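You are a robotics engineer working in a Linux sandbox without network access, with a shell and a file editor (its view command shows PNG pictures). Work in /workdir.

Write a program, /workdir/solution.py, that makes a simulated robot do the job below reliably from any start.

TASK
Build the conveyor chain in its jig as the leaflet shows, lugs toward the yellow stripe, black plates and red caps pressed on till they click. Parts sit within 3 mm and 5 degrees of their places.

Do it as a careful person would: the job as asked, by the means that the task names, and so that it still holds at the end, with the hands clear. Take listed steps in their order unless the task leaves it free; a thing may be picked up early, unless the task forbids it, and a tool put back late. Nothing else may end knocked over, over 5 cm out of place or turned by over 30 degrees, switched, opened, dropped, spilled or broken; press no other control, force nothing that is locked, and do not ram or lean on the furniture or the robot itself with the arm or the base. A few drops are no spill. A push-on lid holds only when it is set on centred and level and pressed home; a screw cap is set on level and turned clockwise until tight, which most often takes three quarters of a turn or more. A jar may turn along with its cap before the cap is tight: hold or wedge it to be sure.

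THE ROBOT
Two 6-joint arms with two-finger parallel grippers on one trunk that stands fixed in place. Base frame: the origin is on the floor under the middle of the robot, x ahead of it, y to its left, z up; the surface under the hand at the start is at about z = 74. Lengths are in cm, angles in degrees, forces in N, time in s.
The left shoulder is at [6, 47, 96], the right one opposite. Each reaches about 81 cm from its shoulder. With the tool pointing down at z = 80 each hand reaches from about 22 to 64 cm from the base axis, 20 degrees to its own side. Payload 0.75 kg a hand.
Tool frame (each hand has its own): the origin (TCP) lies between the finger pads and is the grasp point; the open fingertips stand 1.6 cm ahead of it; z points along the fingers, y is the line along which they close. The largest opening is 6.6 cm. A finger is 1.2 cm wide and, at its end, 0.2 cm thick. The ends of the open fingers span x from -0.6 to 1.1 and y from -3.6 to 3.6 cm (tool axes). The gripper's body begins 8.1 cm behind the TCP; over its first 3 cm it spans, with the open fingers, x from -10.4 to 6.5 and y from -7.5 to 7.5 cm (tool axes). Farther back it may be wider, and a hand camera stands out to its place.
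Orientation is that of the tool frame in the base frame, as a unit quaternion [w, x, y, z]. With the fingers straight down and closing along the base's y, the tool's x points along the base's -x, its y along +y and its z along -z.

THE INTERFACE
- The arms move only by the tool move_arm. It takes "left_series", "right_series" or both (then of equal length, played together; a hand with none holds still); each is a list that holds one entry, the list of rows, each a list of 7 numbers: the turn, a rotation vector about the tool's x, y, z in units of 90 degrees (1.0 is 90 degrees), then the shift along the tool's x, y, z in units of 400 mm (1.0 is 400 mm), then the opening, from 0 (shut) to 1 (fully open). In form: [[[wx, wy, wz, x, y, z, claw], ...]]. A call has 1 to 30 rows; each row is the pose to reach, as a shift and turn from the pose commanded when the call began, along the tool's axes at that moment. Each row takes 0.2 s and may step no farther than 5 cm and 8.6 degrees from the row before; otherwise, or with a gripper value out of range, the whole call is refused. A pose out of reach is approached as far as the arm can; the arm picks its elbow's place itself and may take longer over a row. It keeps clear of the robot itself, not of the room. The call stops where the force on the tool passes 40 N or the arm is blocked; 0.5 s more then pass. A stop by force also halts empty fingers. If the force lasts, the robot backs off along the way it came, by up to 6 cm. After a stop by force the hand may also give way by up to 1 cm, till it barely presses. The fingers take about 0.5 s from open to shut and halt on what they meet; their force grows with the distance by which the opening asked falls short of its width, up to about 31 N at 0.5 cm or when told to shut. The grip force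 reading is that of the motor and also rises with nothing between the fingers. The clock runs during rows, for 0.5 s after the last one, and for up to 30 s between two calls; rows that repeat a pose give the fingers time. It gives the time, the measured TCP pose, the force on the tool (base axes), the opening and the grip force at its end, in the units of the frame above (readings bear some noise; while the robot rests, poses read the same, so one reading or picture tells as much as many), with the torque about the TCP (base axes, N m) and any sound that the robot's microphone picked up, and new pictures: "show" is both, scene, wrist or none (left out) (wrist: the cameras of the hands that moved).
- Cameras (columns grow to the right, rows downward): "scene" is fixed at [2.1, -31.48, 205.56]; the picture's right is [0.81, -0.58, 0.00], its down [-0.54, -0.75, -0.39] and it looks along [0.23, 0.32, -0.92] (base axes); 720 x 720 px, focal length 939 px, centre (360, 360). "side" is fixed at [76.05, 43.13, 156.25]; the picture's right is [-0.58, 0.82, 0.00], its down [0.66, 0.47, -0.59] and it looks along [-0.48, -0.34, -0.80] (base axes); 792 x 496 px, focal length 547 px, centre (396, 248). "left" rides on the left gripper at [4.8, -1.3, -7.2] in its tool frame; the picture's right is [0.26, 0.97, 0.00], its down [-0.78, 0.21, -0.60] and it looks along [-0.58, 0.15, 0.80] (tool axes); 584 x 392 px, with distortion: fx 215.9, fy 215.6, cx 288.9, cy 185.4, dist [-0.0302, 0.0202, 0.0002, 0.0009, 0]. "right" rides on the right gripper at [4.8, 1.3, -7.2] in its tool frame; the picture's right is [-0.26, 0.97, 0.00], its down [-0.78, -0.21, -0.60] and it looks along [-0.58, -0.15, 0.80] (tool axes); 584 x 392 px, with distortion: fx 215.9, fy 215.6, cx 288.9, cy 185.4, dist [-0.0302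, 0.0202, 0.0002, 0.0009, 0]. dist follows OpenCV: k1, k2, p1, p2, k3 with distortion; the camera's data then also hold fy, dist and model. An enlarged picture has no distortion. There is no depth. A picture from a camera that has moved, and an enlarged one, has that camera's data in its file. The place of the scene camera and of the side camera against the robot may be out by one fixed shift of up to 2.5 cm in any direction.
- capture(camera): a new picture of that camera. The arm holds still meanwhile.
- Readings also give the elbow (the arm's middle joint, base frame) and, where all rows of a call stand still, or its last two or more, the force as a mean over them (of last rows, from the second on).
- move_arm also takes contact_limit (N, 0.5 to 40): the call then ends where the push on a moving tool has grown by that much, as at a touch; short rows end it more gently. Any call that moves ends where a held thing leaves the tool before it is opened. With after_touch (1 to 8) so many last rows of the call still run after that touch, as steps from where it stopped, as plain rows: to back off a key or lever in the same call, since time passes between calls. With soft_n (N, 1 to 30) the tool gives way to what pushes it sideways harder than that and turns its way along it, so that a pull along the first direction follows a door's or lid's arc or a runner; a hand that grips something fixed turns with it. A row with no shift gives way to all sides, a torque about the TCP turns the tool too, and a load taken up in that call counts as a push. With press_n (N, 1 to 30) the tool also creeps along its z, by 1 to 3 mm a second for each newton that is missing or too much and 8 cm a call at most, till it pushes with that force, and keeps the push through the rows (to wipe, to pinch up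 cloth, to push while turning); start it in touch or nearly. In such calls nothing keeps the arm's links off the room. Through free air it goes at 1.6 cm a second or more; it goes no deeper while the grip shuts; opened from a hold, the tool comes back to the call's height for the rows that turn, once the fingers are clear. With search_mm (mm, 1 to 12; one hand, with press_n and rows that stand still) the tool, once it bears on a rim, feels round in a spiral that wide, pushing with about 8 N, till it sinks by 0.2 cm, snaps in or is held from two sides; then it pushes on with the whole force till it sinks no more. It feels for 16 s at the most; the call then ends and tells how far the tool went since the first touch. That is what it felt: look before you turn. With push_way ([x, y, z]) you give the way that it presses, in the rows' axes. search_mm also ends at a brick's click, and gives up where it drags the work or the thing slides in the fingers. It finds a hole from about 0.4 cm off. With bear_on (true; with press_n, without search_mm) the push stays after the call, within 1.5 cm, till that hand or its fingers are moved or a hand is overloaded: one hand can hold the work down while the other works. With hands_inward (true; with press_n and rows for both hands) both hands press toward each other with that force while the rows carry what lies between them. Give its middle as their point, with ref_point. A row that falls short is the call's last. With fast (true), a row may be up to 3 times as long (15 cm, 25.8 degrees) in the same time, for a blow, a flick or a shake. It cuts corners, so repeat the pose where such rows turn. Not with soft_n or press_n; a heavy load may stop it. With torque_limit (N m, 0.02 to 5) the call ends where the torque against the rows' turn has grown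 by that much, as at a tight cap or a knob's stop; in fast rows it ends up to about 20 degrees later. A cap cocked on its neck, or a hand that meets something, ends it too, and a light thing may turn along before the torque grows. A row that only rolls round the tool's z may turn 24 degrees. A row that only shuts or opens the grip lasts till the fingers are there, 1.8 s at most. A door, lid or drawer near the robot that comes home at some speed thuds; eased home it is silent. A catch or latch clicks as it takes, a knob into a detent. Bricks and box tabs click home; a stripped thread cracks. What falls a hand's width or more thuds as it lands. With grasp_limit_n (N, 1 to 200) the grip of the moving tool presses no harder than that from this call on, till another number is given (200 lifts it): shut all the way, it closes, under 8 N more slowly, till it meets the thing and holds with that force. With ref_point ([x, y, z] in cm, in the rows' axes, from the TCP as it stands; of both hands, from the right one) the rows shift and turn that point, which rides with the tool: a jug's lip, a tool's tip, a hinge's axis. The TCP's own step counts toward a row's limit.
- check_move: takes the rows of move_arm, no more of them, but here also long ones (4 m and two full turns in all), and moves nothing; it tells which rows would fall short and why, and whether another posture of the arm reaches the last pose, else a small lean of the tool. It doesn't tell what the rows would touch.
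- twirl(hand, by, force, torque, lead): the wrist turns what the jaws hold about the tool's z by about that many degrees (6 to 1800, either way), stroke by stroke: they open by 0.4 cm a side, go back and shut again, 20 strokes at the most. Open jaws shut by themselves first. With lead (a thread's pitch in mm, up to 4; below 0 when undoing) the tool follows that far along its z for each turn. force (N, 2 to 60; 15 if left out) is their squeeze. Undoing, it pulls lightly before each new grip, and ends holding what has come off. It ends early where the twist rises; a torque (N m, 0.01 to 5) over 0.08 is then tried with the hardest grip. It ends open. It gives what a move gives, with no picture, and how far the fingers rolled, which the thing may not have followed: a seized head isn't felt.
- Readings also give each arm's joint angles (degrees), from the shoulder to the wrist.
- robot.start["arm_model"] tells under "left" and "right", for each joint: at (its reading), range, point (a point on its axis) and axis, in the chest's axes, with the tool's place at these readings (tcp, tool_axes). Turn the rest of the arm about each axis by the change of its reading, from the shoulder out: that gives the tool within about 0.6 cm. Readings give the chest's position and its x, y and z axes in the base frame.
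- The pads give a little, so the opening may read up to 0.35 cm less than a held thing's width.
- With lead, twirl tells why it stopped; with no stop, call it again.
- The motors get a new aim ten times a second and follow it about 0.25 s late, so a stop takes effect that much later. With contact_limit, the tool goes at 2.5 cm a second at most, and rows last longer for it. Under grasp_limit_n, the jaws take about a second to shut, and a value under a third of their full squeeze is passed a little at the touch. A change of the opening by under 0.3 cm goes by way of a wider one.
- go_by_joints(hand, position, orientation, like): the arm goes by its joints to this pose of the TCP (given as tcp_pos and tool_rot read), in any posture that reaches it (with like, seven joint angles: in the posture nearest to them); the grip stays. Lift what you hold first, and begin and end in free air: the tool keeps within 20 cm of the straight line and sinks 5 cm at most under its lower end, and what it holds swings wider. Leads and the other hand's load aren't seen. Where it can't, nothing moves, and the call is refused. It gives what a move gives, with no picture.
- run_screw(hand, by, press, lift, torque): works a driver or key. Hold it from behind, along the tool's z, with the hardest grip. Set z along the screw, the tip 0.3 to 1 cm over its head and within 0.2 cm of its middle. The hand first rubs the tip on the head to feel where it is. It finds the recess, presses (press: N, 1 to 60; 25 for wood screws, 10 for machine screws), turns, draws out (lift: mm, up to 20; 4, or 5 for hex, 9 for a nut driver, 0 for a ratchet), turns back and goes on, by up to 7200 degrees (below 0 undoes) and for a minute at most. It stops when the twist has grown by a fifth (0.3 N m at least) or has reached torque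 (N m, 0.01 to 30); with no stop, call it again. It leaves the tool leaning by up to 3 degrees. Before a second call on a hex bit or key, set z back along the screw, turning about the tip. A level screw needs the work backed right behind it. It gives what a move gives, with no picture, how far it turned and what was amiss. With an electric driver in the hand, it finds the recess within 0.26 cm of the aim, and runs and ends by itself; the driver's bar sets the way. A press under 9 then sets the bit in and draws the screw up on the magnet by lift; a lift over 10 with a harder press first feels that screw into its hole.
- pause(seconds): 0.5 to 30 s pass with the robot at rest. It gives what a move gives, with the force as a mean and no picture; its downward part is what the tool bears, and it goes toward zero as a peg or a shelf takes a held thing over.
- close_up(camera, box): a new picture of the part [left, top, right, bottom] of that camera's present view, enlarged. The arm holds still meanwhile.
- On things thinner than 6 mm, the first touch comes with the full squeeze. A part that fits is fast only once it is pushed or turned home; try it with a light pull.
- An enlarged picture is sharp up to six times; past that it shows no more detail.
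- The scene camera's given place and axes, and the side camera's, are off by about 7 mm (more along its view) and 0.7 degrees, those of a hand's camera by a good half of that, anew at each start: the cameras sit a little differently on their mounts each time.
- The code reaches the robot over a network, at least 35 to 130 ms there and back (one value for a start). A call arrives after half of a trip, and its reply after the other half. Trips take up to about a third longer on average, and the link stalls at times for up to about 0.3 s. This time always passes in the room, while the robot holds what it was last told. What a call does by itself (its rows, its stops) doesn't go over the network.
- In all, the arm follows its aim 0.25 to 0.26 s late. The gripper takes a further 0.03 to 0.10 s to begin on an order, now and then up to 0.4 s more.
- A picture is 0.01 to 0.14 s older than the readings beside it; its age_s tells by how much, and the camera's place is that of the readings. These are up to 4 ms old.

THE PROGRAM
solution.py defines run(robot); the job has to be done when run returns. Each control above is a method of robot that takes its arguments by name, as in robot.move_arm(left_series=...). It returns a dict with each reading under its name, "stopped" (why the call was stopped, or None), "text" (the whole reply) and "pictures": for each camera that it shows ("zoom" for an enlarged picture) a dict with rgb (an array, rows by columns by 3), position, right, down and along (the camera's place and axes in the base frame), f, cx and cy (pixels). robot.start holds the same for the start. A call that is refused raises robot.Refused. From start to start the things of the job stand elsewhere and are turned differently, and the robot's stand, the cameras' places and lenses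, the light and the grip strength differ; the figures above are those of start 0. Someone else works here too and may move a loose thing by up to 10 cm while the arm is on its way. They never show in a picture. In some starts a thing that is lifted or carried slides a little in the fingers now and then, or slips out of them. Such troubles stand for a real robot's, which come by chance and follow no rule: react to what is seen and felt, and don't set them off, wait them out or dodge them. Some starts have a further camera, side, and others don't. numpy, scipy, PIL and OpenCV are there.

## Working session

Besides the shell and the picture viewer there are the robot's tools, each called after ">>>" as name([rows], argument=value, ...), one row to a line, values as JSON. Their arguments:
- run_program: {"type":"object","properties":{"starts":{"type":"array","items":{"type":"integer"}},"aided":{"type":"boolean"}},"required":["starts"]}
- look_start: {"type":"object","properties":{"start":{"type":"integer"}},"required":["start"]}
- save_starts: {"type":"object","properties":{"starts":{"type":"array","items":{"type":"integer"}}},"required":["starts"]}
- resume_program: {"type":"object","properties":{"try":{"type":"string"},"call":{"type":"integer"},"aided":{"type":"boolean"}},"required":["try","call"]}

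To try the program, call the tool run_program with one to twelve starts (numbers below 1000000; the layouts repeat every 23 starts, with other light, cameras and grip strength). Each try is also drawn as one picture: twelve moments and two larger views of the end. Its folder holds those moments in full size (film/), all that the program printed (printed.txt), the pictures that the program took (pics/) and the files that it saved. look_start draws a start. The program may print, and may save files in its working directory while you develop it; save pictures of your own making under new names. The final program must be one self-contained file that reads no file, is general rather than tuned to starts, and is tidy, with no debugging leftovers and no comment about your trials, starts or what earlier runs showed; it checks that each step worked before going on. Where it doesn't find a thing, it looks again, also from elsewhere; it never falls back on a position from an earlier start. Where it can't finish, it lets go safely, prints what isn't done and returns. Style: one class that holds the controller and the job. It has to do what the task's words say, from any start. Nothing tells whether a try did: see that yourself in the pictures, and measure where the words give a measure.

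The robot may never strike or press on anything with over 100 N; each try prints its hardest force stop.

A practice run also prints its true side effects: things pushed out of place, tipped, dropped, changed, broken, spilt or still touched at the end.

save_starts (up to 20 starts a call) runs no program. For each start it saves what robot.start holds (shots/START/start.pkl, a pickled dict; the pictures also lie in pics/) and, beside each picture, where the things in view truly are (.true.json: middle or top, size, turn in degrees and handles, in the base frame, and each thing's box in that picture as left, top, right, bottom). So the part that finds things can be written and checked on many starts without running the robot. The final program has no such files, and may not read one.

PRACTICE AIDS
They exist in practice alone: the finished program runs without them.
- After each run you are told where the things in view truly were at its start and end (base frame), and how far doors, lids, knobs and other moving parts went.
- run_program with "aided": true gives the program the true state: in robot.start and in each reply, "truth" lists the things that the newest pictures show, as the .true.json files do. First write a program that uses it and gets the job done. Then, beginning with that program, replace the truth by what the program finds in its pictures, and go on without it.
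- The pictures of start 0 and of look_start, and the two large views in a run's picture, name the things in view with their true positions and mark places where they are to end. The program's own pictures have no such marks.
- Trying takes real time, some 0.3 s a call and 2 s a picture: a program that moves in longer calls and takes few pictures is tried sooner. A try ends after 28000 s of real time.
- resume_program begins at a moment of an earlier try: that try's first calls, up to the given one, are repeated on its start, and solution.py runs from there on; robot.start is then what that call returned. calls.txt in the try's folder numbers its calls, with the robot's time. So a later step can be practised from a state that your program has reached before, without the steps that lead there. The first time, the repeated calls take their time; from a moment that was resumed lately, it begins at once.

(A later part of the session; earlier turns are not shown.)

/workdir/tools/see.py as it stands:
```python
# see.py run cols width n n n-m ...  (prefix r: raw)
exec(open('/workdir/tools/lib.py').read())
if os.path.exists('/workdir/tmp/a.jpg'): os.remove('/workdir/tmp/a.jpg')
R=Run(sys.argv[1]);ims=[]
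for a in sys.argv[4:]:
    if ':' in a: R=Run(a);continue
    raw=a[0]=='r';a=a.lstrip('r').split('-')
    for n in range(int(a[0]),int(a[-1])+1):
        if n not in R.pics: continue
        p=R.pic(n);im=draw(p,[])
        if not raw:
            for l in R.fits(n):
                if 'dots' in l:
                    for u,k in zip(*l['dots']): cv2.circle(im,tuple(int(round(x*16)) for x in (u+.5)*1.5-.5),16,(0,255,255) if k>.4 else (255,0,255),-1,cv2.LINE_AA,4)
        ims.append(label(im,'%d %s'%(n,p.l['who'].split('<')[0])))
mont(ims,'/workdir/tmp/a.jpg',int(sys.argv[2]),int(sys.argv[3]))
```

```bash
cd /workdir; W=200 ./lg 033:147 240 270 'fit|try|support' | cut -c1-200; grep "PLAN" runs/033_start147/log.txt | tail -15 | cut -c1-150
```

```text
[240] NOTE found (24.00 35.17 74.88 y30.7 t105.4)
[240] PLAN bush link [4, 5] left cost 10.5 (24.00 35.17 74.88 y30.7 t105.4) tool (25.66 37.24 75.94 y-58.5 t14.9) w 1.48 2.1799999999999997 False False
[241] l swing<travel<approach 9 (25.31 37.15 83.20 y-57.4 t13.9) lag [-0. 1.5 0. 1.1 -0.5 0.1] F [0.4, 0.1, 2.1] w 6.6
[244] l land<settle<reach_down 7 (25.19 36.94 78.70 y-57.5 t16.1) lag [ 0.3 1.2 0.1 0.4 -0.3 0.4] F [0.8, -1.3, 2.6] w 6.6
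[244] miss <0.7 0.4 -0.7 | 0.24 0.14 -0.22> elbow 132
[245] l land<settle<reach_down 7 (25.38 37.12 78.44 y-58.4 t17.0) lag [ 0.4 0.9 0.1 0.6 -0.3 0.5] F [0.4, -1.2, 3.2] w 6.6
[245] miss <-0.2 -0.0 0.2 | 0.05 -0.04 0.04> elbow 132
[247] l set_opening<reach_down<pick 1 (25.32 37.25 78.33 y-58.6 t17.0) lag [ 0.4 0.9 -0.2 0.2 0.2 0.7] F [0.3, -0.6, 0.9] w 2.15
[248] l land<settle<reach_down 7 (25.46 37.23 78.55 y-58.1 t16.7) lag [ 0.2 1.1 -0. 0.3 -0.3 0.6] F [0.8, -1.3, 3.5] w 2.15
[248] miss <-0.2 0.1 0.1 | -0.00 -0.17 -0.02> elbow 132
[249] l land<settle<reach_down 7 (25.47 37.09 78.73 y-58.2 t16.4) lag [ 0.2 1.5 0.1 0.7 -0.7 0.1] F [0.7, -0.2, 3.1] w 2.15
[249] miss <0.1 -0.0 0.1 | -0.01 -0.02 -0.20> elbow 132
[250] l land<settle<reach_down 7 (25.57 37.20 78.52 y-58.5 t16.5) lag [-0.2 1.2 0.2 0.5 -0.4 -0.4] F [0.7, -0.7, 2.6] w 2.15
[250] miss <0.1 -0.2 0.3 | -0.12 -0.14 0.01> elbow 132
[251] l land<settle<reach_down 7 (25.36 36.89 78.47 y-57.8 t16.5) lag [ 0.2 1. 0.2 1. -0.4 0.1] F [0.7, -0.5, 2.6] w 2.15
[251] miss <0.1 -0.1 -0.3 | 0.09 0.18 0.06> elbow 132
[252] REPLY stopped in row 6 (left hand): the force on the tool passed its limit at 46 N (the readings are from after the stop); the commanded pose is now the measured one {'stopped in row 6 (left han
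[252] l land<reach_down<pick 9 (25.51 37.20 77.42 y-58.3 t17.8) lag [ 0.9 3.3 0.5 0.8 -4.1 0. ] F [-2.9, 2.0, 1.0] w 2.15
[252] TROUBLE stopped in row 6 (left hand): the force on the tool passed its limit at 46 N (the readings are from after the stop); the commanded pose is now the measured one
[253] l free<recover<step 3 (25.23 37.39 79.56 y-58.0 t18.5) lag [-0. -0.9 -0.2 -0.1 0.2 0.5] F [0.7, -0.2, -5.3] w 2.15
[254] l free<recover<step 3 (25.22 37.42 82.03 y-58.3 t18.6) lag [-0.1 -0.9 -0.3 -0.1 0.3 0.1] F [0.1, -0.4, -3.9] w 2.15
[254] PLAN bush link [4, 5] left cost 12.1 (23.89 35.08 75.14 y31.0 t103.8) tool (25.67 36.95 76.14 y-57.4 t26.4) w 1.48 3.08 False False
[255] l swing<travel<approach 4 (25.60 37.12 82.89 y-56.9 t26.2) lag [-0.4 -0. 0.3 0.1 0.2 0. ] F [0.6, -0.6, 2.7] w 2.15
[256] l set_opening<approach<advance 1 (25.60 37.14 82.77 y-57.0 t26.3) lag [-0.4 -0.3 0.3 0.1 0.4 -0. ] F [-0.7, 0.0, 2.6] w 6.6
[259] l land<settle<reach_down 7 (25.41 36.94 78.50 y-58.3 t24.8) lag [ 0.1 -0. 0.3 -0.1 0.1 0.5] F [1.0, -0.8, 1.4] w 6.6
[259] miss <0.2 -0.0 -0.6 | 0.23 -0.03 0.20> elbow 126
[260] l land<settle<reach_down 7 (25.59 36.85 78.82 y-59.0 t25.0) lag [ 0.2 0.2 0.4 0.1 -0.3 0.3] F [0.2, -0.9, 2.7] w 6.6
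[260] miss <0.1 -0.1 0.1 | 0.05 0.06 -0.12> elbow 126
[262] l set_opening<reach_down<pick 1 (25.55 36.88 78.78 y-59.0 t25.0) lag [ 0.2 0.2 0.3 0.1 -0.2 0.3] F [0.4, -1.2, 2.5] w 3.09
[263] l land<settle<reach_down 7 (25.77 36.90 78.71 y-59.1 t24.7) lag [-0.1 0.3 0.5 0.1 -0.3 -0. ] F [-0.1, -0.3, 2.5] w 3.09
[263] miss <0.2 -0.1 0.0 | -0.09 -0.01 -0.10> elbow 126
[264] l land<settle<reach_down 7 (25.58 36.85 78.62 y-59.1 t24.9) lag [ 0.1 0.1 0.4 0.3 -0.3 0. ] F [1.3, -0.6, 2.7] w 3.09
[264] miss <0.1 -0.2 -0.0 | 0.10 0.04 -0.00> elbow 126
[265] l land<settle<reach_down 7 (25.65 37.04 78.73 y-59.1 t25.0) lag [-0.1 0.4 0.3 0. -0.5 -0.1] F [0.5, -0.6, 2.0] w 3.09
[265] miss <-0.1 -0.2 0.1 | 0.03 -0.15 -0.11> elbow 126
[266] l land<settle<reach_down 7 (25.87 37.00 78.62 y-59.3 t24.8) lag [-0.2 0.3 0.4 0.1 -0.3 -0.2] F [0.3, -0.3, 3.2] w 3.09
[266] miss <-0.0 0.2 0.4 | -0.19 -0.11 0.00> elbow 126
[267] REPLY stopped in row 6 (left hand): the force on the tool passed its limit at 43 N (the readings are from after the stop); the commanded pose is now the measured one {'stopped in row 6 (left han
[267] l land<reach_down<pick 9 (25.84 36.91 77.59 y-60.0 t26.1) lag [ 0.5 2.4 1. 0.1 -4.1 -1. ] F [-1.6, 2.2, 2.7] w 3.11
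[267] TROUBLE stopped in row 6 (left hand): the force on the tool passed its limit at 43 N (the readings are from after the stop); the commanded pose is now the measured one
[268] l free<recover<step 3 (25.73 37.06 79.82 y-59.8 t26.7) lag [ 0. -0.7 -0.1 -0.3 0.2 0.6] F [1.3, -1.2, -4.7] w 3.09
[269] l free<recover<step 3 (25.60 37.14 82.13 y-59.7 t27.0) lag [ 0. -1. -0.3 -0.3 0.4 0.7] F [-0.9, 0.4, -4.0] w 3.09
[269] PLAN bush link [4, 5] left cost 12.3 (23.92 35.04 75.30 y30.3 t105.2) tool (25.73 36.92 76.21 y121.0 t24.8) w 1.48 2.1799999999999997 False False
[270] l swing<travel<approach 23 (25.53 36.91 86.63 y97.7 t24.3) lag [-0. -0.7 0.1 -0. -0.1 0.1] F [2.7, -1.7, -1.1] w 3.09
[240] PLAN bush link [4, 5] left cost 10.5 (24.00 35.17 74.88 y30.7 t105.4) tool (25.66 37.24 75.94 y-58.5 t14.9) w 1.48 2.1799999999999997 False Fals
[254] PLAN bush link [4, 5] left cost 12.1 (23.89 35.08 75.14 y31.0 t103.8) tool (25.67 36.95 76.14 y-57.4 t26.4) w 1.48 3.08 False False
[269] PLAN bush link [4, 5] left cost 12.3 (23.92 35.04 75.30 y30.3 t105.2) tool (25.73 36.92 76.21 y121.0 t24.8) w 1.48 2.1799999999999997 False Fals
[285] PLAN bush link [4, 5] left cost 13.7 (24.01 35.08 75.24 y30.1 t104.1) tool (25.76 37.14 76.17 y120.1 t15.9) w 1.48 2.1799999999999997 False Fals
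[296] PLAN bush link [4, 5] left cost 14.3 (24.01 35.09 75.25 y30.0 t104.0) tool (25.86 36.96 76.11 y-59.9 t26.0) w 1.48 3.08 False False
[309] PLAN bush link [4, 5] left cost 16.4 (23.96 35.03 75.39 y29.3 t105.1) tool (25.82 36.89 76.24 y119.5 t24.9) w 1.48 2.1799999999999997 False Fals
[322] PLAN bush link [4, 5] left cost 16.1 (24.04 35.04 75.23 y29.1 t104.1) tool (26.02 36.71 75.96 y-61.1 t35.9) w 1.48 3.08 False False
[335] PLAN bush link [4, 5] left cost 18.9 (23.97 34.92 75.31 y29.1 t104.8) tool (25.73 36.95 76.28 y-60.6 t15.2) w 1.48 2.1799999999999997 False Fals
[347] PLAN bush link [4, 5] left cost 22.0 (23.92 35.01 75.14 y29.7 t104.5) tool (25.71 36.84 76.18 y-58.2 t25.8) w 1.48 3.08 False False
[361] PLAN bush link [4, 5] left cost 19.5 (23.95 35.00 75.34 y29.0 t105.2) tool (25.81 36.85 76.22 y119.4 t24.8) w 1.48 2.1799999999999997 False Fals
[377] PLAN bush link [4, 5] left cost 21.0 (24.07 35.03 75.24 y28.9 t104.1) tool (26.06 36.70 75.96 y118.7 t35.9) w 1.48 3.08 False False
[388] PLAN bush link [4, 5] left cost 20.6 (24.09 34.99 75.08 y28.9 t99.9) tool (26.11 36.61 75.84 y-61.5 t40.1) w 1.48 3.08 False False
[401] PLAN bush link [4, 5] left cost 22.5 (24.00 34.96 75.34 y28.8 t104.7) tool (25.68 37.18 76.31 y118.9 t5.3) w 1.48 3.08 False False
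[406] PLAN bush link [4, 5] left cost 23.4 (24.05 35.09 75.35 y28.5 t104.1) tool (25.72 37.28 76.38 y-61.4 t6.0) w 1.48 2.1799999999999997 False False
[420] PLAN bush link [4, 5] left cost 26.0 (23.96 35.08 75.16 y29.5 t102.9) tool (25.59 37.27 76.25 y119.8 t7.4) w 1.48 3.08 False False
```

View /workdir/runs/033_start147/film.png

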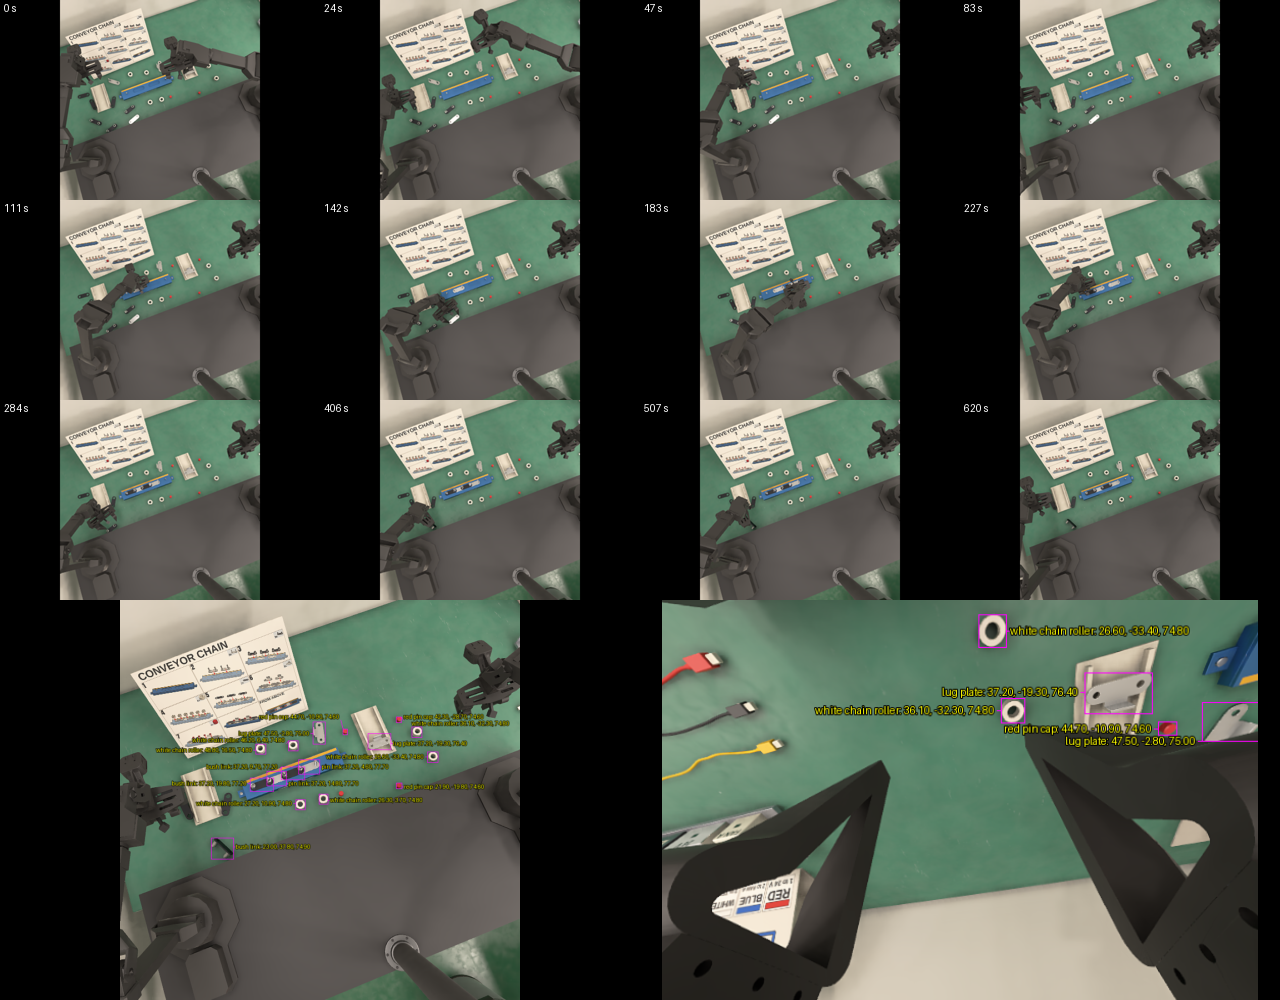

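```bash
cd /workdir; W=200 ./lg 033:154 697 724 'try|support|miss|settle<' | cut -c1-175; grep "PLAN" runs/033_start154/log.txt | tail -14 | cut -c1-140; grep "set_opening<pick" runs/033_start154/log.txt | tail -26 | awk 'NR%2==1{printf "%s ", $NF}'
```

```text
[697] fit jig locate<shows<check_seat s=0.68 n=561 (42.30 9.66 76.02 y-89.0 t0.0) <-0.0 -0.0 -0.0 | -0.03 -0.01 0.02>
[697] fit lug plate shows<check_seat<step s=0.88 n=155 (42.22 14.75 78.41 y-89.2 t0.0) <-0.0 0.0 -0.3 | -0.02 0.00 0.01>
[697] SEATED lug plate [1, 2] 0.88 155 
[697] PLAN lug plate [3, 4] right cost 6.6 (55.01 -16.01 74.94 y96.8 t0.0) tool (53.03 -16.43 77.20 y-83.2 t8.0) w 0.33 1.9300000000000002 False (30.33 6.67 74.00 y90.0 t0.0)
[698] l swing<park<travel 13 (31.83 40.01 98.29 y0.1 t1.1) lag [-0.2 -0.6 0.3 0.5 0.4 -0.2] F [4.9, -2.0, 0.8] w 6.59
[699] r swing<travel<approach 12 (52.72 -16.60 83.92 y-83.0 t8.1) lag [ 0.1 0.2 0.1 -0.4 -0.7 0.3] F [-5.5, -3.4, 1.0] w 1.7
[700] r set_opening<approach<advance 1 (52.72 -16.59 83.81 y-83.0 t8.1) lag [ 0.1 0.1 0.1 -0.4 -0.6 0.4] F [3.5, 2.3, 0.6] w 6.59
[701] fit lug plate sight<approach<advance s=0.59 n=172 (54.86 -15.91 75.25 y97.6 t1.5) <-1.0 -1.1 0.8 | -0.14 0.10 0.30>
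[701] fit lug plate sight<approach<advance s=0.59 n=172 (54.86 -15.91 75.25 y97.6 t1.2) <-1.0 -1.1 0.9 | -0.02 0.09 0.32>
[701] fit lug plate sight<approach<advance s=0.60 n=172 (54.86 -15.91 75.25 y97.6 t1.7) <-0.0 -0.7 0.0 | 0.00 0.00 -0.00>
[701] fit lug plate sight<approach<advance s=0.59 n=172 (54.86 -15.91 75.28 y97.7 t0.4) <-8.3 -1.8 0.9 | -0.03 -0.03 0.37>
[701] fit lug plate sight<approach<advance s=0.59 n=172 (54.86 -15.91 75.25 y97.6 t1.5) <-1.0 -0.8 -0.1 | 0.01 -0.00 -0.03>
[701] fit lug plate sight<approach<advance s=0.59 n=172 (54.86 -15.91 75.21 y97.5 t2.5) <5.2 -0.5 0.8 | -0.03 -0.03 0.30>
[701] fit lug plate sight<approach<advance s=0.60 n=172 (54.87 -15.91 75.24 y97.6 t2.0) <1.0 -0.5 0.1 | 0.00 0.00 0.03>
[701] fit lug plate sight<approach<advance s=0.37 n=172 (54.91 -15.67 74.64 y100.1 t16.7) <-1.7 0.3 -1.5 | -0.00 -0.02 -0.23>
[701] fit lug plate sight<approach<advance s=0.37 n=172 (54.91 -15.67 74.60 y100.0 t16.4) <-0.2 -0.7 -0.2 | 0.01 -0.01 -0.04>
[701] fit lug plate sight<approach<advance s=0.56 n=172 (54.86 -15.91 75.19 y97.4 t4.4) <12.1 0.5 0.8 | -0.03 -0.03 0.27>
[701] fit lug plate sight<approach<advance s=0.59 n=172 (54.87 -15.91 75.23 y97.6 t2.2) <2.7 -0.3 0.2 | 0.00 -0.00 0.05>
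[701] fit lug plate sight<approach<advance s=0.58 n=172 (54.90 -15.91 75.26 y97.5 t7.8) <-1.5 3.7 0.8 | 0.01 0.09 0.33>
[701] fit lug plate sight<approach<advance s=0.59 n=172 (54.89 -15.91 75.25 y97.5 t5.8) <-0.5 2.0 -0.0 | -0.01 -0.00 -0.01>
[701] fit lug plate sight<approach<advance s=0.42 n=170 (54.80 -15.90 75.47 y99.0 t15.6) <1.8 2.9 2.4 | 0.04 0.09 0.55>
[701] fit lug plate sight<approach<advance s=0.42 n=170 (54.77 -15.88 75.68 y99.4 t19.4) <2.0 3.7 0.6 | -0.02 0.02 0.21>
[703] fit lug plate sight<reach_down<pick s=0.61 n=172 (54.81 -15.89 75.30 y97.6 t1.0) <-1.0 0.1 -0.0 | -0.05 0.03 0.05>
[703] fit lug plate sight<reach_down<pick s=0.61 n=172 (54.81 -15.89 75.30 y97.6 t1.0) <-1.0 0.1 -0.0 | -0.05 0.03 0.05>
[703] fit lug plate sight<reach_down<pick s=0.61 n=172 (54.81 -15.89 75.30 y97.6 t1.1) <-0.1 -0.0 -0.0 | 0.00 -0.00 -0.00>
[703] fit lug plate sight<reach_down<pick s=0.61 n=172 (54.81 -15.89 75.32 y97.6 t1.0) <-8.4 -0.7 0.3 | 0.06 0.02 0.09>
[703] fit lug plate sight<reach_down<pick s=0.61 n=172 (54.81 -15.89 75.30 y97.6 t1.2) <-0.6 -0.3 -0.0 | 0.00 0.00 -0.02>
[703] fit lug plate sight<reach_down<pick s=0.61 n=172 (54.82 -15.89 75.28 y97.5 t1.6) <6.4 0.5 -0.1 | -0.05 0.03 0.03>
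[703] fit lug plate sight<reach_down<pick s=0.61 n=172 (54.82 -15.89 75.29 y97.5 t1.1) <0.4 0.2 0.0 | -0.00 -0.00 0.01>
[703] fit lug plate sight<reach_down<pick s=0.59 n=172 (54.80 -15.89 75.35 y97.7 t1.7) <-17.8 -1.1 0.4 | 0.04 -0.21 0.17>
[703] fit lug plate sight<reach_down<pick s=0.61 n=172 (54.81 -15.89 75.31 y97.6 t1.4) <-1.2 -0.7 -0.1 | 0.01 0.00 -0.05>
[703] fit lug plate sight<reach_down<pick s=0.60 n=172 (54.82 -15.89 75.25 y97.5 t2.5) <14.1 1.2 -0.0 | -0.05 -0.08 0.03>
[703] fit lug plate sight<reach_down<pick s=0.61 n=172 (54.82 -15.89 75.29 y97.5 t1.4) <1.1 0.4 0.1 | -0.00 -0.00 0.04>
[703] fit lug plate sight<reach_down<pick s=0.57 n=172 (54.85 -15.88 75.30 y97.5 t7.2) <-1.8 4.7 -0.1 | -0.01 0.03 0.05>
[703] fit lug plate sight<reach_down<pick s=0.60 n=172 (54.84 -15.88 75.29 y97.5 t4.2) <-0.5 3.1 -0.1 | -0.02 -0.00 -0.01>
[703] fit lug plate sight<reach_down<pick s=0.40 n=170 (54.74 -15.85 75.65 y99.7 t20.3) <2.4 7.9 2.5 | -0.01 0.06 0.41>
[703] fit lug plate sight<reach_down<pick s=0.41 n=170 (54.74 -15.85 75.66 y99.8 t20.6) <0.2 0.3 0.1 | -0.00 -0.00 0.01>
[704] r set_opening<reach_down<pick 1 (52.83 -16.27 79.22 y-82.5 t8.0) lag [ 0.1 -0. 0.8 -0.5 -0.5 0.1] F [-1.0, -1.5, 1.0] w 1.95
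[707] r land<reach_down<pick 9 (52.71 -16.30 77.49 y-82.6 t7.9) lag [ 0.1 -0.1 1. -0.6 -1.1 0.1] F [0.0, 0.3, 1.3] w 1.95
[708] r set_opening<pick<advance 1 (52.71 -16.25 77.46 y-82.5 t7.5) lag [-0.1 -0.1 0.9 -0.1 -0.8 -0.3] F [-0.4, 0.2, 1.6] w 0.0
[709] r set_opening<pick<advance 1 (52.73 -16.24 77.43 y-82.5 t7.6) lag [-0.1 -0.1 0.8 -0.2 -0.7 -0.2] F [-0.1, 0.0, 1.2] w 1.89
[710] r free<recover<step 3 (52.29 -16.49 78.30 y-82.6 t7.2) lag [-0.1 -1.6 0.3 -0.3 -0.1 -0. ] F [5.1, 3.4, -2.0] w 1.89
[711] r free<recover<step 3 (52.10 -16.60 80.57 y-82.6 t7.2) lag [-0. -1.6 -0.2 -0.4 -0.1 0. ] F [0.8, -0.9, -3.2] w 1.89
[711] PLAN lug plate [3, 4] right cost 6.9 (54.81 -15.89 75.30 y97.6 t0.0) tool (52.84 -16.33 77.55 y97.6 t8.0) w 0.33 1.9300000000000002 False (30.33 6.67 74.00 y90.0 t0.0)
[712] r swing<travel<approach 23 (52.80 -16.30 86.70 y74.7 t8.1) lag [ 0.1 -1.4 1.2 -0.3 -0.9 -0.3] F [5.5, 3.7, -0.8] w 1.89
[713] r swing<travel<approach 4 (52.80 -16.27 84.60 y97.6 t8.3) lag [ 0. 0.3 0.6 -0.3 -0.4 -0.1] F [1.0, 0.9, 2.3] w 1.89
[714] r set_opening<approach<advance 1 (52.78 -16.30 84.39 y97.5 t8.1) lag [ 0. 0. 0.6 -0.2 -0.4 -0.2] F [-2.8, -1.5, 1.4] w 6.59
[715] fit lug plate sight<approach<advance s=0.64 n=171 (54.86 -15.87 75.19 y98.2 t1.9) <1.8 -0.5 0.6 | 0.05 0.02 -0.11>
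[715] fit lug plate sight<approach<advance s=0.52 n=170 (54.75 -15.99 75.59 y96.5 t9.8) <-3.6 9.1 -1.2 | -0.07 -0.11 0.29>
[715] fit lug plate sight<approach<advance s=0.54 n=170 (54.71 -16.05 75.76 y96.3 t11.0) <-1.3 0.7 -0.3 | -0.04 -0.05 0.16>
[715] fit lug plate sight<approach<advance s=0.58 n=170 (54.80 -15.92 75.36 y97.3 t5.3) <-8.8 4.2 0.1 | -0.01 -0.03 0.07>
[715] fit lug plate sight<approach<advance s=0.53 n=170 (54.72 -16.02 75.69 y96.4 t10.4) <-3.4 4.3 -1.0 | -0.08 -0.10 0.32>
[715] fit lug plate sight<approach<advance s=0.55 n=170 (54.71 -16.05 75.76 y96.3 t10.9) <3.7 10.7 -2.2 | -0.17 0.05 0.52>
[715] fit lug plate sight<approach<advance s=0.55 n=169 (54.70 -16.07 75.81 y96.2 t11.3) <-0.3 0.3 -0.1 | -0.01 -0.02 0.05>
[715] fit lug plate sight<approach<advance s=0.44 n=170 (54.88 -15.83 75.07 y99.4 t9.3) <-12.6 5.1 -1.7 | 0.09 0.15 -0.19>
[715] fit lug plate sight<approach<advance s=0.52 n=170 (54.75 -15.98 75.57 y96.7 t9.9) <-7.3 1.0 -2.6 | -0.13 -0.16 0.50>
[715] fit lug plate sight<approach<advance s=0.33 n=170 (54.74 -15.49 75.44 y93.2 t16.0) <2.1 8.7 -1.8 | -0.02 0.08 0.04>
[715] fit lug plate sight<approach<advance s=0.33 n=170 (54.73 -15.50 75.48 y93.3 t16.1) <0.1 0.3 -0.0 | -0.01 -0.01 0.04>
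[715] fit lug plate sight<approach<advance s=0.61 n=172 (54.88 -15.86 75.18 y98.2 t4.3) <0.7 8.6 0.9 | -0.04 0.05 -0.14>
[715] fit lug plate sight<approach<advance s=0.64 n=171 (54.87 -15.86 75.17 y98.3 t2.5) <-0.1 2.4 0.1 | -0.01 -0.00 -0.01>
[715] fit lug plate sight<approach<advance s=0.53 n=170 (54.72 -16.03 75.71 y96.4 t10.7) <-2.6 -2.3 -1.1 | -0.08 -0.05 0.45>
[715] fit lug plate sight<approach<advance s=0.55 n=169 (54.70 -16.06 75.79 y96.2 t11.2) <-0.7 0.2 -0.2 | -0.02 -0.03 0.08>
[717] fit lug plate sight<reach_down<pick s=0.55 n=170 (54.79 -15.93 75.34 y97.6 t5.2) <-0.8 5.1 -0.6 | -0.07 -0.07 0.15>
[717] fit lug plate sight<reach_down<pick s=0.54 n=170 (54.80 -15.93 75.32 y97.7 t5.1) <-0.7 5.0 -0.6 | -0.06 -0.06 0.14>
[717] fit lug plate sight<reach_down<pick s=0.55 n=170 (54.78 -15.94 75.35 y97.5 t5.4) <-0.3 0.2 -0.2 | -0.01 -0.01 0.03>
[717] fit lug plate sight<reach_down<pick s=0.55 n=170 (54.80 -15.92 75.31 y97.8 t5.0) <-7.7 3.8 0.0 | -0.04 0.04 0.17>
[717] fit lug plate sight<reach_down<pick s=0.55 n=170 (54.79 -15.94 75.35 y97.5 t5.3) <-0.7 0.2 -0.3 | -0.02 -0.02 0.05>
[717] fit lug plate sight<reach_down<pick s=0.53 n=170 (54.77 -15.96 75.40 y97.1 t5.5) <5.4 5.9 3.2 | -0.02 -0.31 0.12>
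[717] fit lug plate sight<reach_down<pick s=0.54 n=170 (54.78 -15.95 75.37 y97.4 t5.5) <0.4 0.1 0.3 | 0.01 0.02 -0.03>
[717] fit lug plate sight<reach_down<pick s=0.32 n=169 (54.69 -15.89 75.61 y102.0 t13.8) <-6.3 4.3 0.1 | -0.21 -0.20 0.31>
[717] fit lug plate sight<reach_down<pick s=0.34 n=169 (54.57 -15.97 75.88 y100.6 t10.1) <-6.2 0.8 -1.1 | -0.12 -0.09 0.27>
[717] fit lug plate sight<reach_down<pick s=0.22 n=170 (54.99 -15.64 75.66 y101.7 t11.7) <2.9 1.2 -1.2 | -0.07 -0.21 0.16>
[717] fit lug plate sight<reach_down<pick s=0.25 n=170 (54.93 -15.85 75.83 y101.2 t11.2) <0.4 0.7 -0.6 | -0.06 -0.21 0.18>
[717] fit lug plate sight<reach_down<pick s=0.58 n=171 (54.85 -15.88 75.22 y98.2 t2.6) <-0.3 9.7 0.1 | -0.01 -0.02 0.04>
[717] fit lug plate sight<reach_down<pick s=0.63 n=171 (54.82 -15.91 75.28 y97.9 t0.4) <-1.0 2.2 -0.3 | -0.03 -0.03 0.06>
[717] fit lug plate sight<reach_down<pick s=0.54 n=170 (54.78 -15.95 75.37 y97.4 t5.5) <0.4 -6.5 -0.8 | -0.08 -0.08 0.18>
[717] fit lug plate sight<reach_down<pick s=0.55 n=170 (54.78 -15.94 75.35 y97.5 t5.4) <0.2 -0.1 0.1 | 0.01 0.01 -0.02>
[718] r set_opening<reach_down<pick 1 (52.76 -16.26 79.04 y98.1 t8.0) lag [ 0.1 -0.1 0.6 -0.5 -0.4 0.2] F [2.9, 2.1, 0.3] w 1.95
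[720] r land<reach_down<pick 9 (52.98 -16.24 77.68 y97.0 t9.4) lag [ 0. 0.1 0.5 -0.5 -0.3 0.2] F [2.4, 1.5, 1.6] w 1.95
[721] r set_opening<pick<advance 1 (52.87 -16.30 77.56 y97.0 t9.4) lag [-0. -0.2 0.7 -0.4 -0.7 0.2] F [-6.8, -4.0, 1.3] w 0.0
[722] r set_opening<pick<advance 1 (52.87 -16.30 77.56 y97.0 t9.4) lag [-0. -0.2 0.7 -0.4 -0.7 0.2] F [0.2, 0.8, 0.0] w 1.89
[723] r free<recover<step 3 (52.36 -16.63 78.17 y96.9 t10.1) lag [ 0.1 -2. 0.5 -0.5 -0.5 0.4] F [0.8, 0.7, -3.7] w 1.89
[724] r free<recover<step 3 (52.39 -16.57 80.69 y96.8 t10.1) lag [ 0. -1.8 0.1 -0.6 -0.2 0.3] F [1.9, 1.9, -3.4] w 1.89
[724] PLAN lug plate [3, 4] right cost 9.0 (54.79 -15.93 75.34 y97.6 t5.2) tool (53.06 -16.53 77.79 y-83.9 t16.7) w 0.33 1.9300000000000002 False (30.33 6.67 74.00 y90.0 t0.0)
[711] PLAN lug plate [3, 4] right cost 6.9 (54.81 -15.89 75.30 y97.6 t0.0) tool (52.84 -16.33 77.55 y97.6 t8.0) w 0.33 1.9300000000000002 Fa
[724] PLAN lug plate [3, 4] right cost 9.0 (54.79 -15.93 75.34 y97.6 t5.2) tool (53.06 -16.53 77.79 y-83.9 t16.7) w 0.33 1.9300000000000002 
[739] PLAN lug plate [3, 4] right cost 9.4 (54.76 -15.89 75.31 y97.7 t2.4) tool (52.88 -16.45 77.65 y97.2 t14.5) w 0.33 1.9300000000000002 F
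[752] PLAN lug plate [3, 4] right cost 10.8 (54.78 -15.96 75.42 y97.1 t4.2) tool (52.93 -15.98 77.81 y-82.3 t9.7) w 0.33 1.9300000000000002 
[766] PLAN lug plate [3, 4] right cost 10.8 (55.00 -15.89 75.36 y98.3 t0.0) tool (52.95 -15.82 77.63 y98.3 t16.0) w 0.33 1.9300000000000002 
[775] PLAN lug plate [3, 4] right cost 11.9 (55.00 -15.89 75.45 y97.7 t7.1) tool (53.36 -16.64 77.96 y-85.4 t24.0) w 0.33 1.9300000000000002
[788] PLAN lug plate [3, 4] right cost 12.2 (54.96 -15.84 75.29 y98.5 t3.6) tool (52.91 -16.10 77.47 y-171.4 t4.8) w 2.76 4.359999999999999 
[801] PLAN lug plate [3, 4] right cost 12.3 (55.08 -15.82 75.33 y98.4 t0.0) tool (52.91 -16.14 77.38 y8.4 t8.0) w 2.76 4.359999999999999 Fal
[814] PLAN lug plate [3, 4] right cost 12.8 (55.06 -15.87 75.39 y98.6 t0.0) tool (53.18 -16.93 77.61 y98.6 t32.0) w 0.33 1.9300000000000002 
[826] PLAN lug plate [3, 4] right cost 14.3 (55.05 -15.88 75.39 y98.3 t0.0) tool (53.01 -15.81 77.66 y98.3 t16.0) w 0.33 1.9300000000000002 
[834] PLAN lug plate [3, 4] right cost 14.8 (55.01 -15.88 75.47 y97.3 t7.6) tool (53.32 -16.18 77.97 y-83.7 t9.2) w 0.33 1.9300000000000002 
[848] PLAN lug plate [3, 4] right cost 15.7 (55.00 -15.90 75.29 y98.3 t3.2) tool (52.56 -16.22 77.48 y-171.2 t21.1) w 2.76 4.359999999999999
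[862] PLAN lug plate [3, 4] right cost 16.0 (55.04 -15.83 75.34 y98.4 t3.1) tool (52.60 -16.19 77.54 y8.4 t20.9) w 2.76 4.359999999999999 Fa
[875] PLAN lug plate [3, 4] right cost 16.1 (55.05 -15.92 75.35 y98.4 t0.0) tool (53.22 -17.36 77.39 y98.4 t48.0) w 0.33 1.9300000000000002 
0.0 0.0 0.0 0.0 0.0 0.0 0.0 0.0 0.0 0.0 0.0 0.0 0.0 
```

```bash
cd /workdir; python3 tools/see.py 033:154 2 600 697-724
```

```text
(no output)
```

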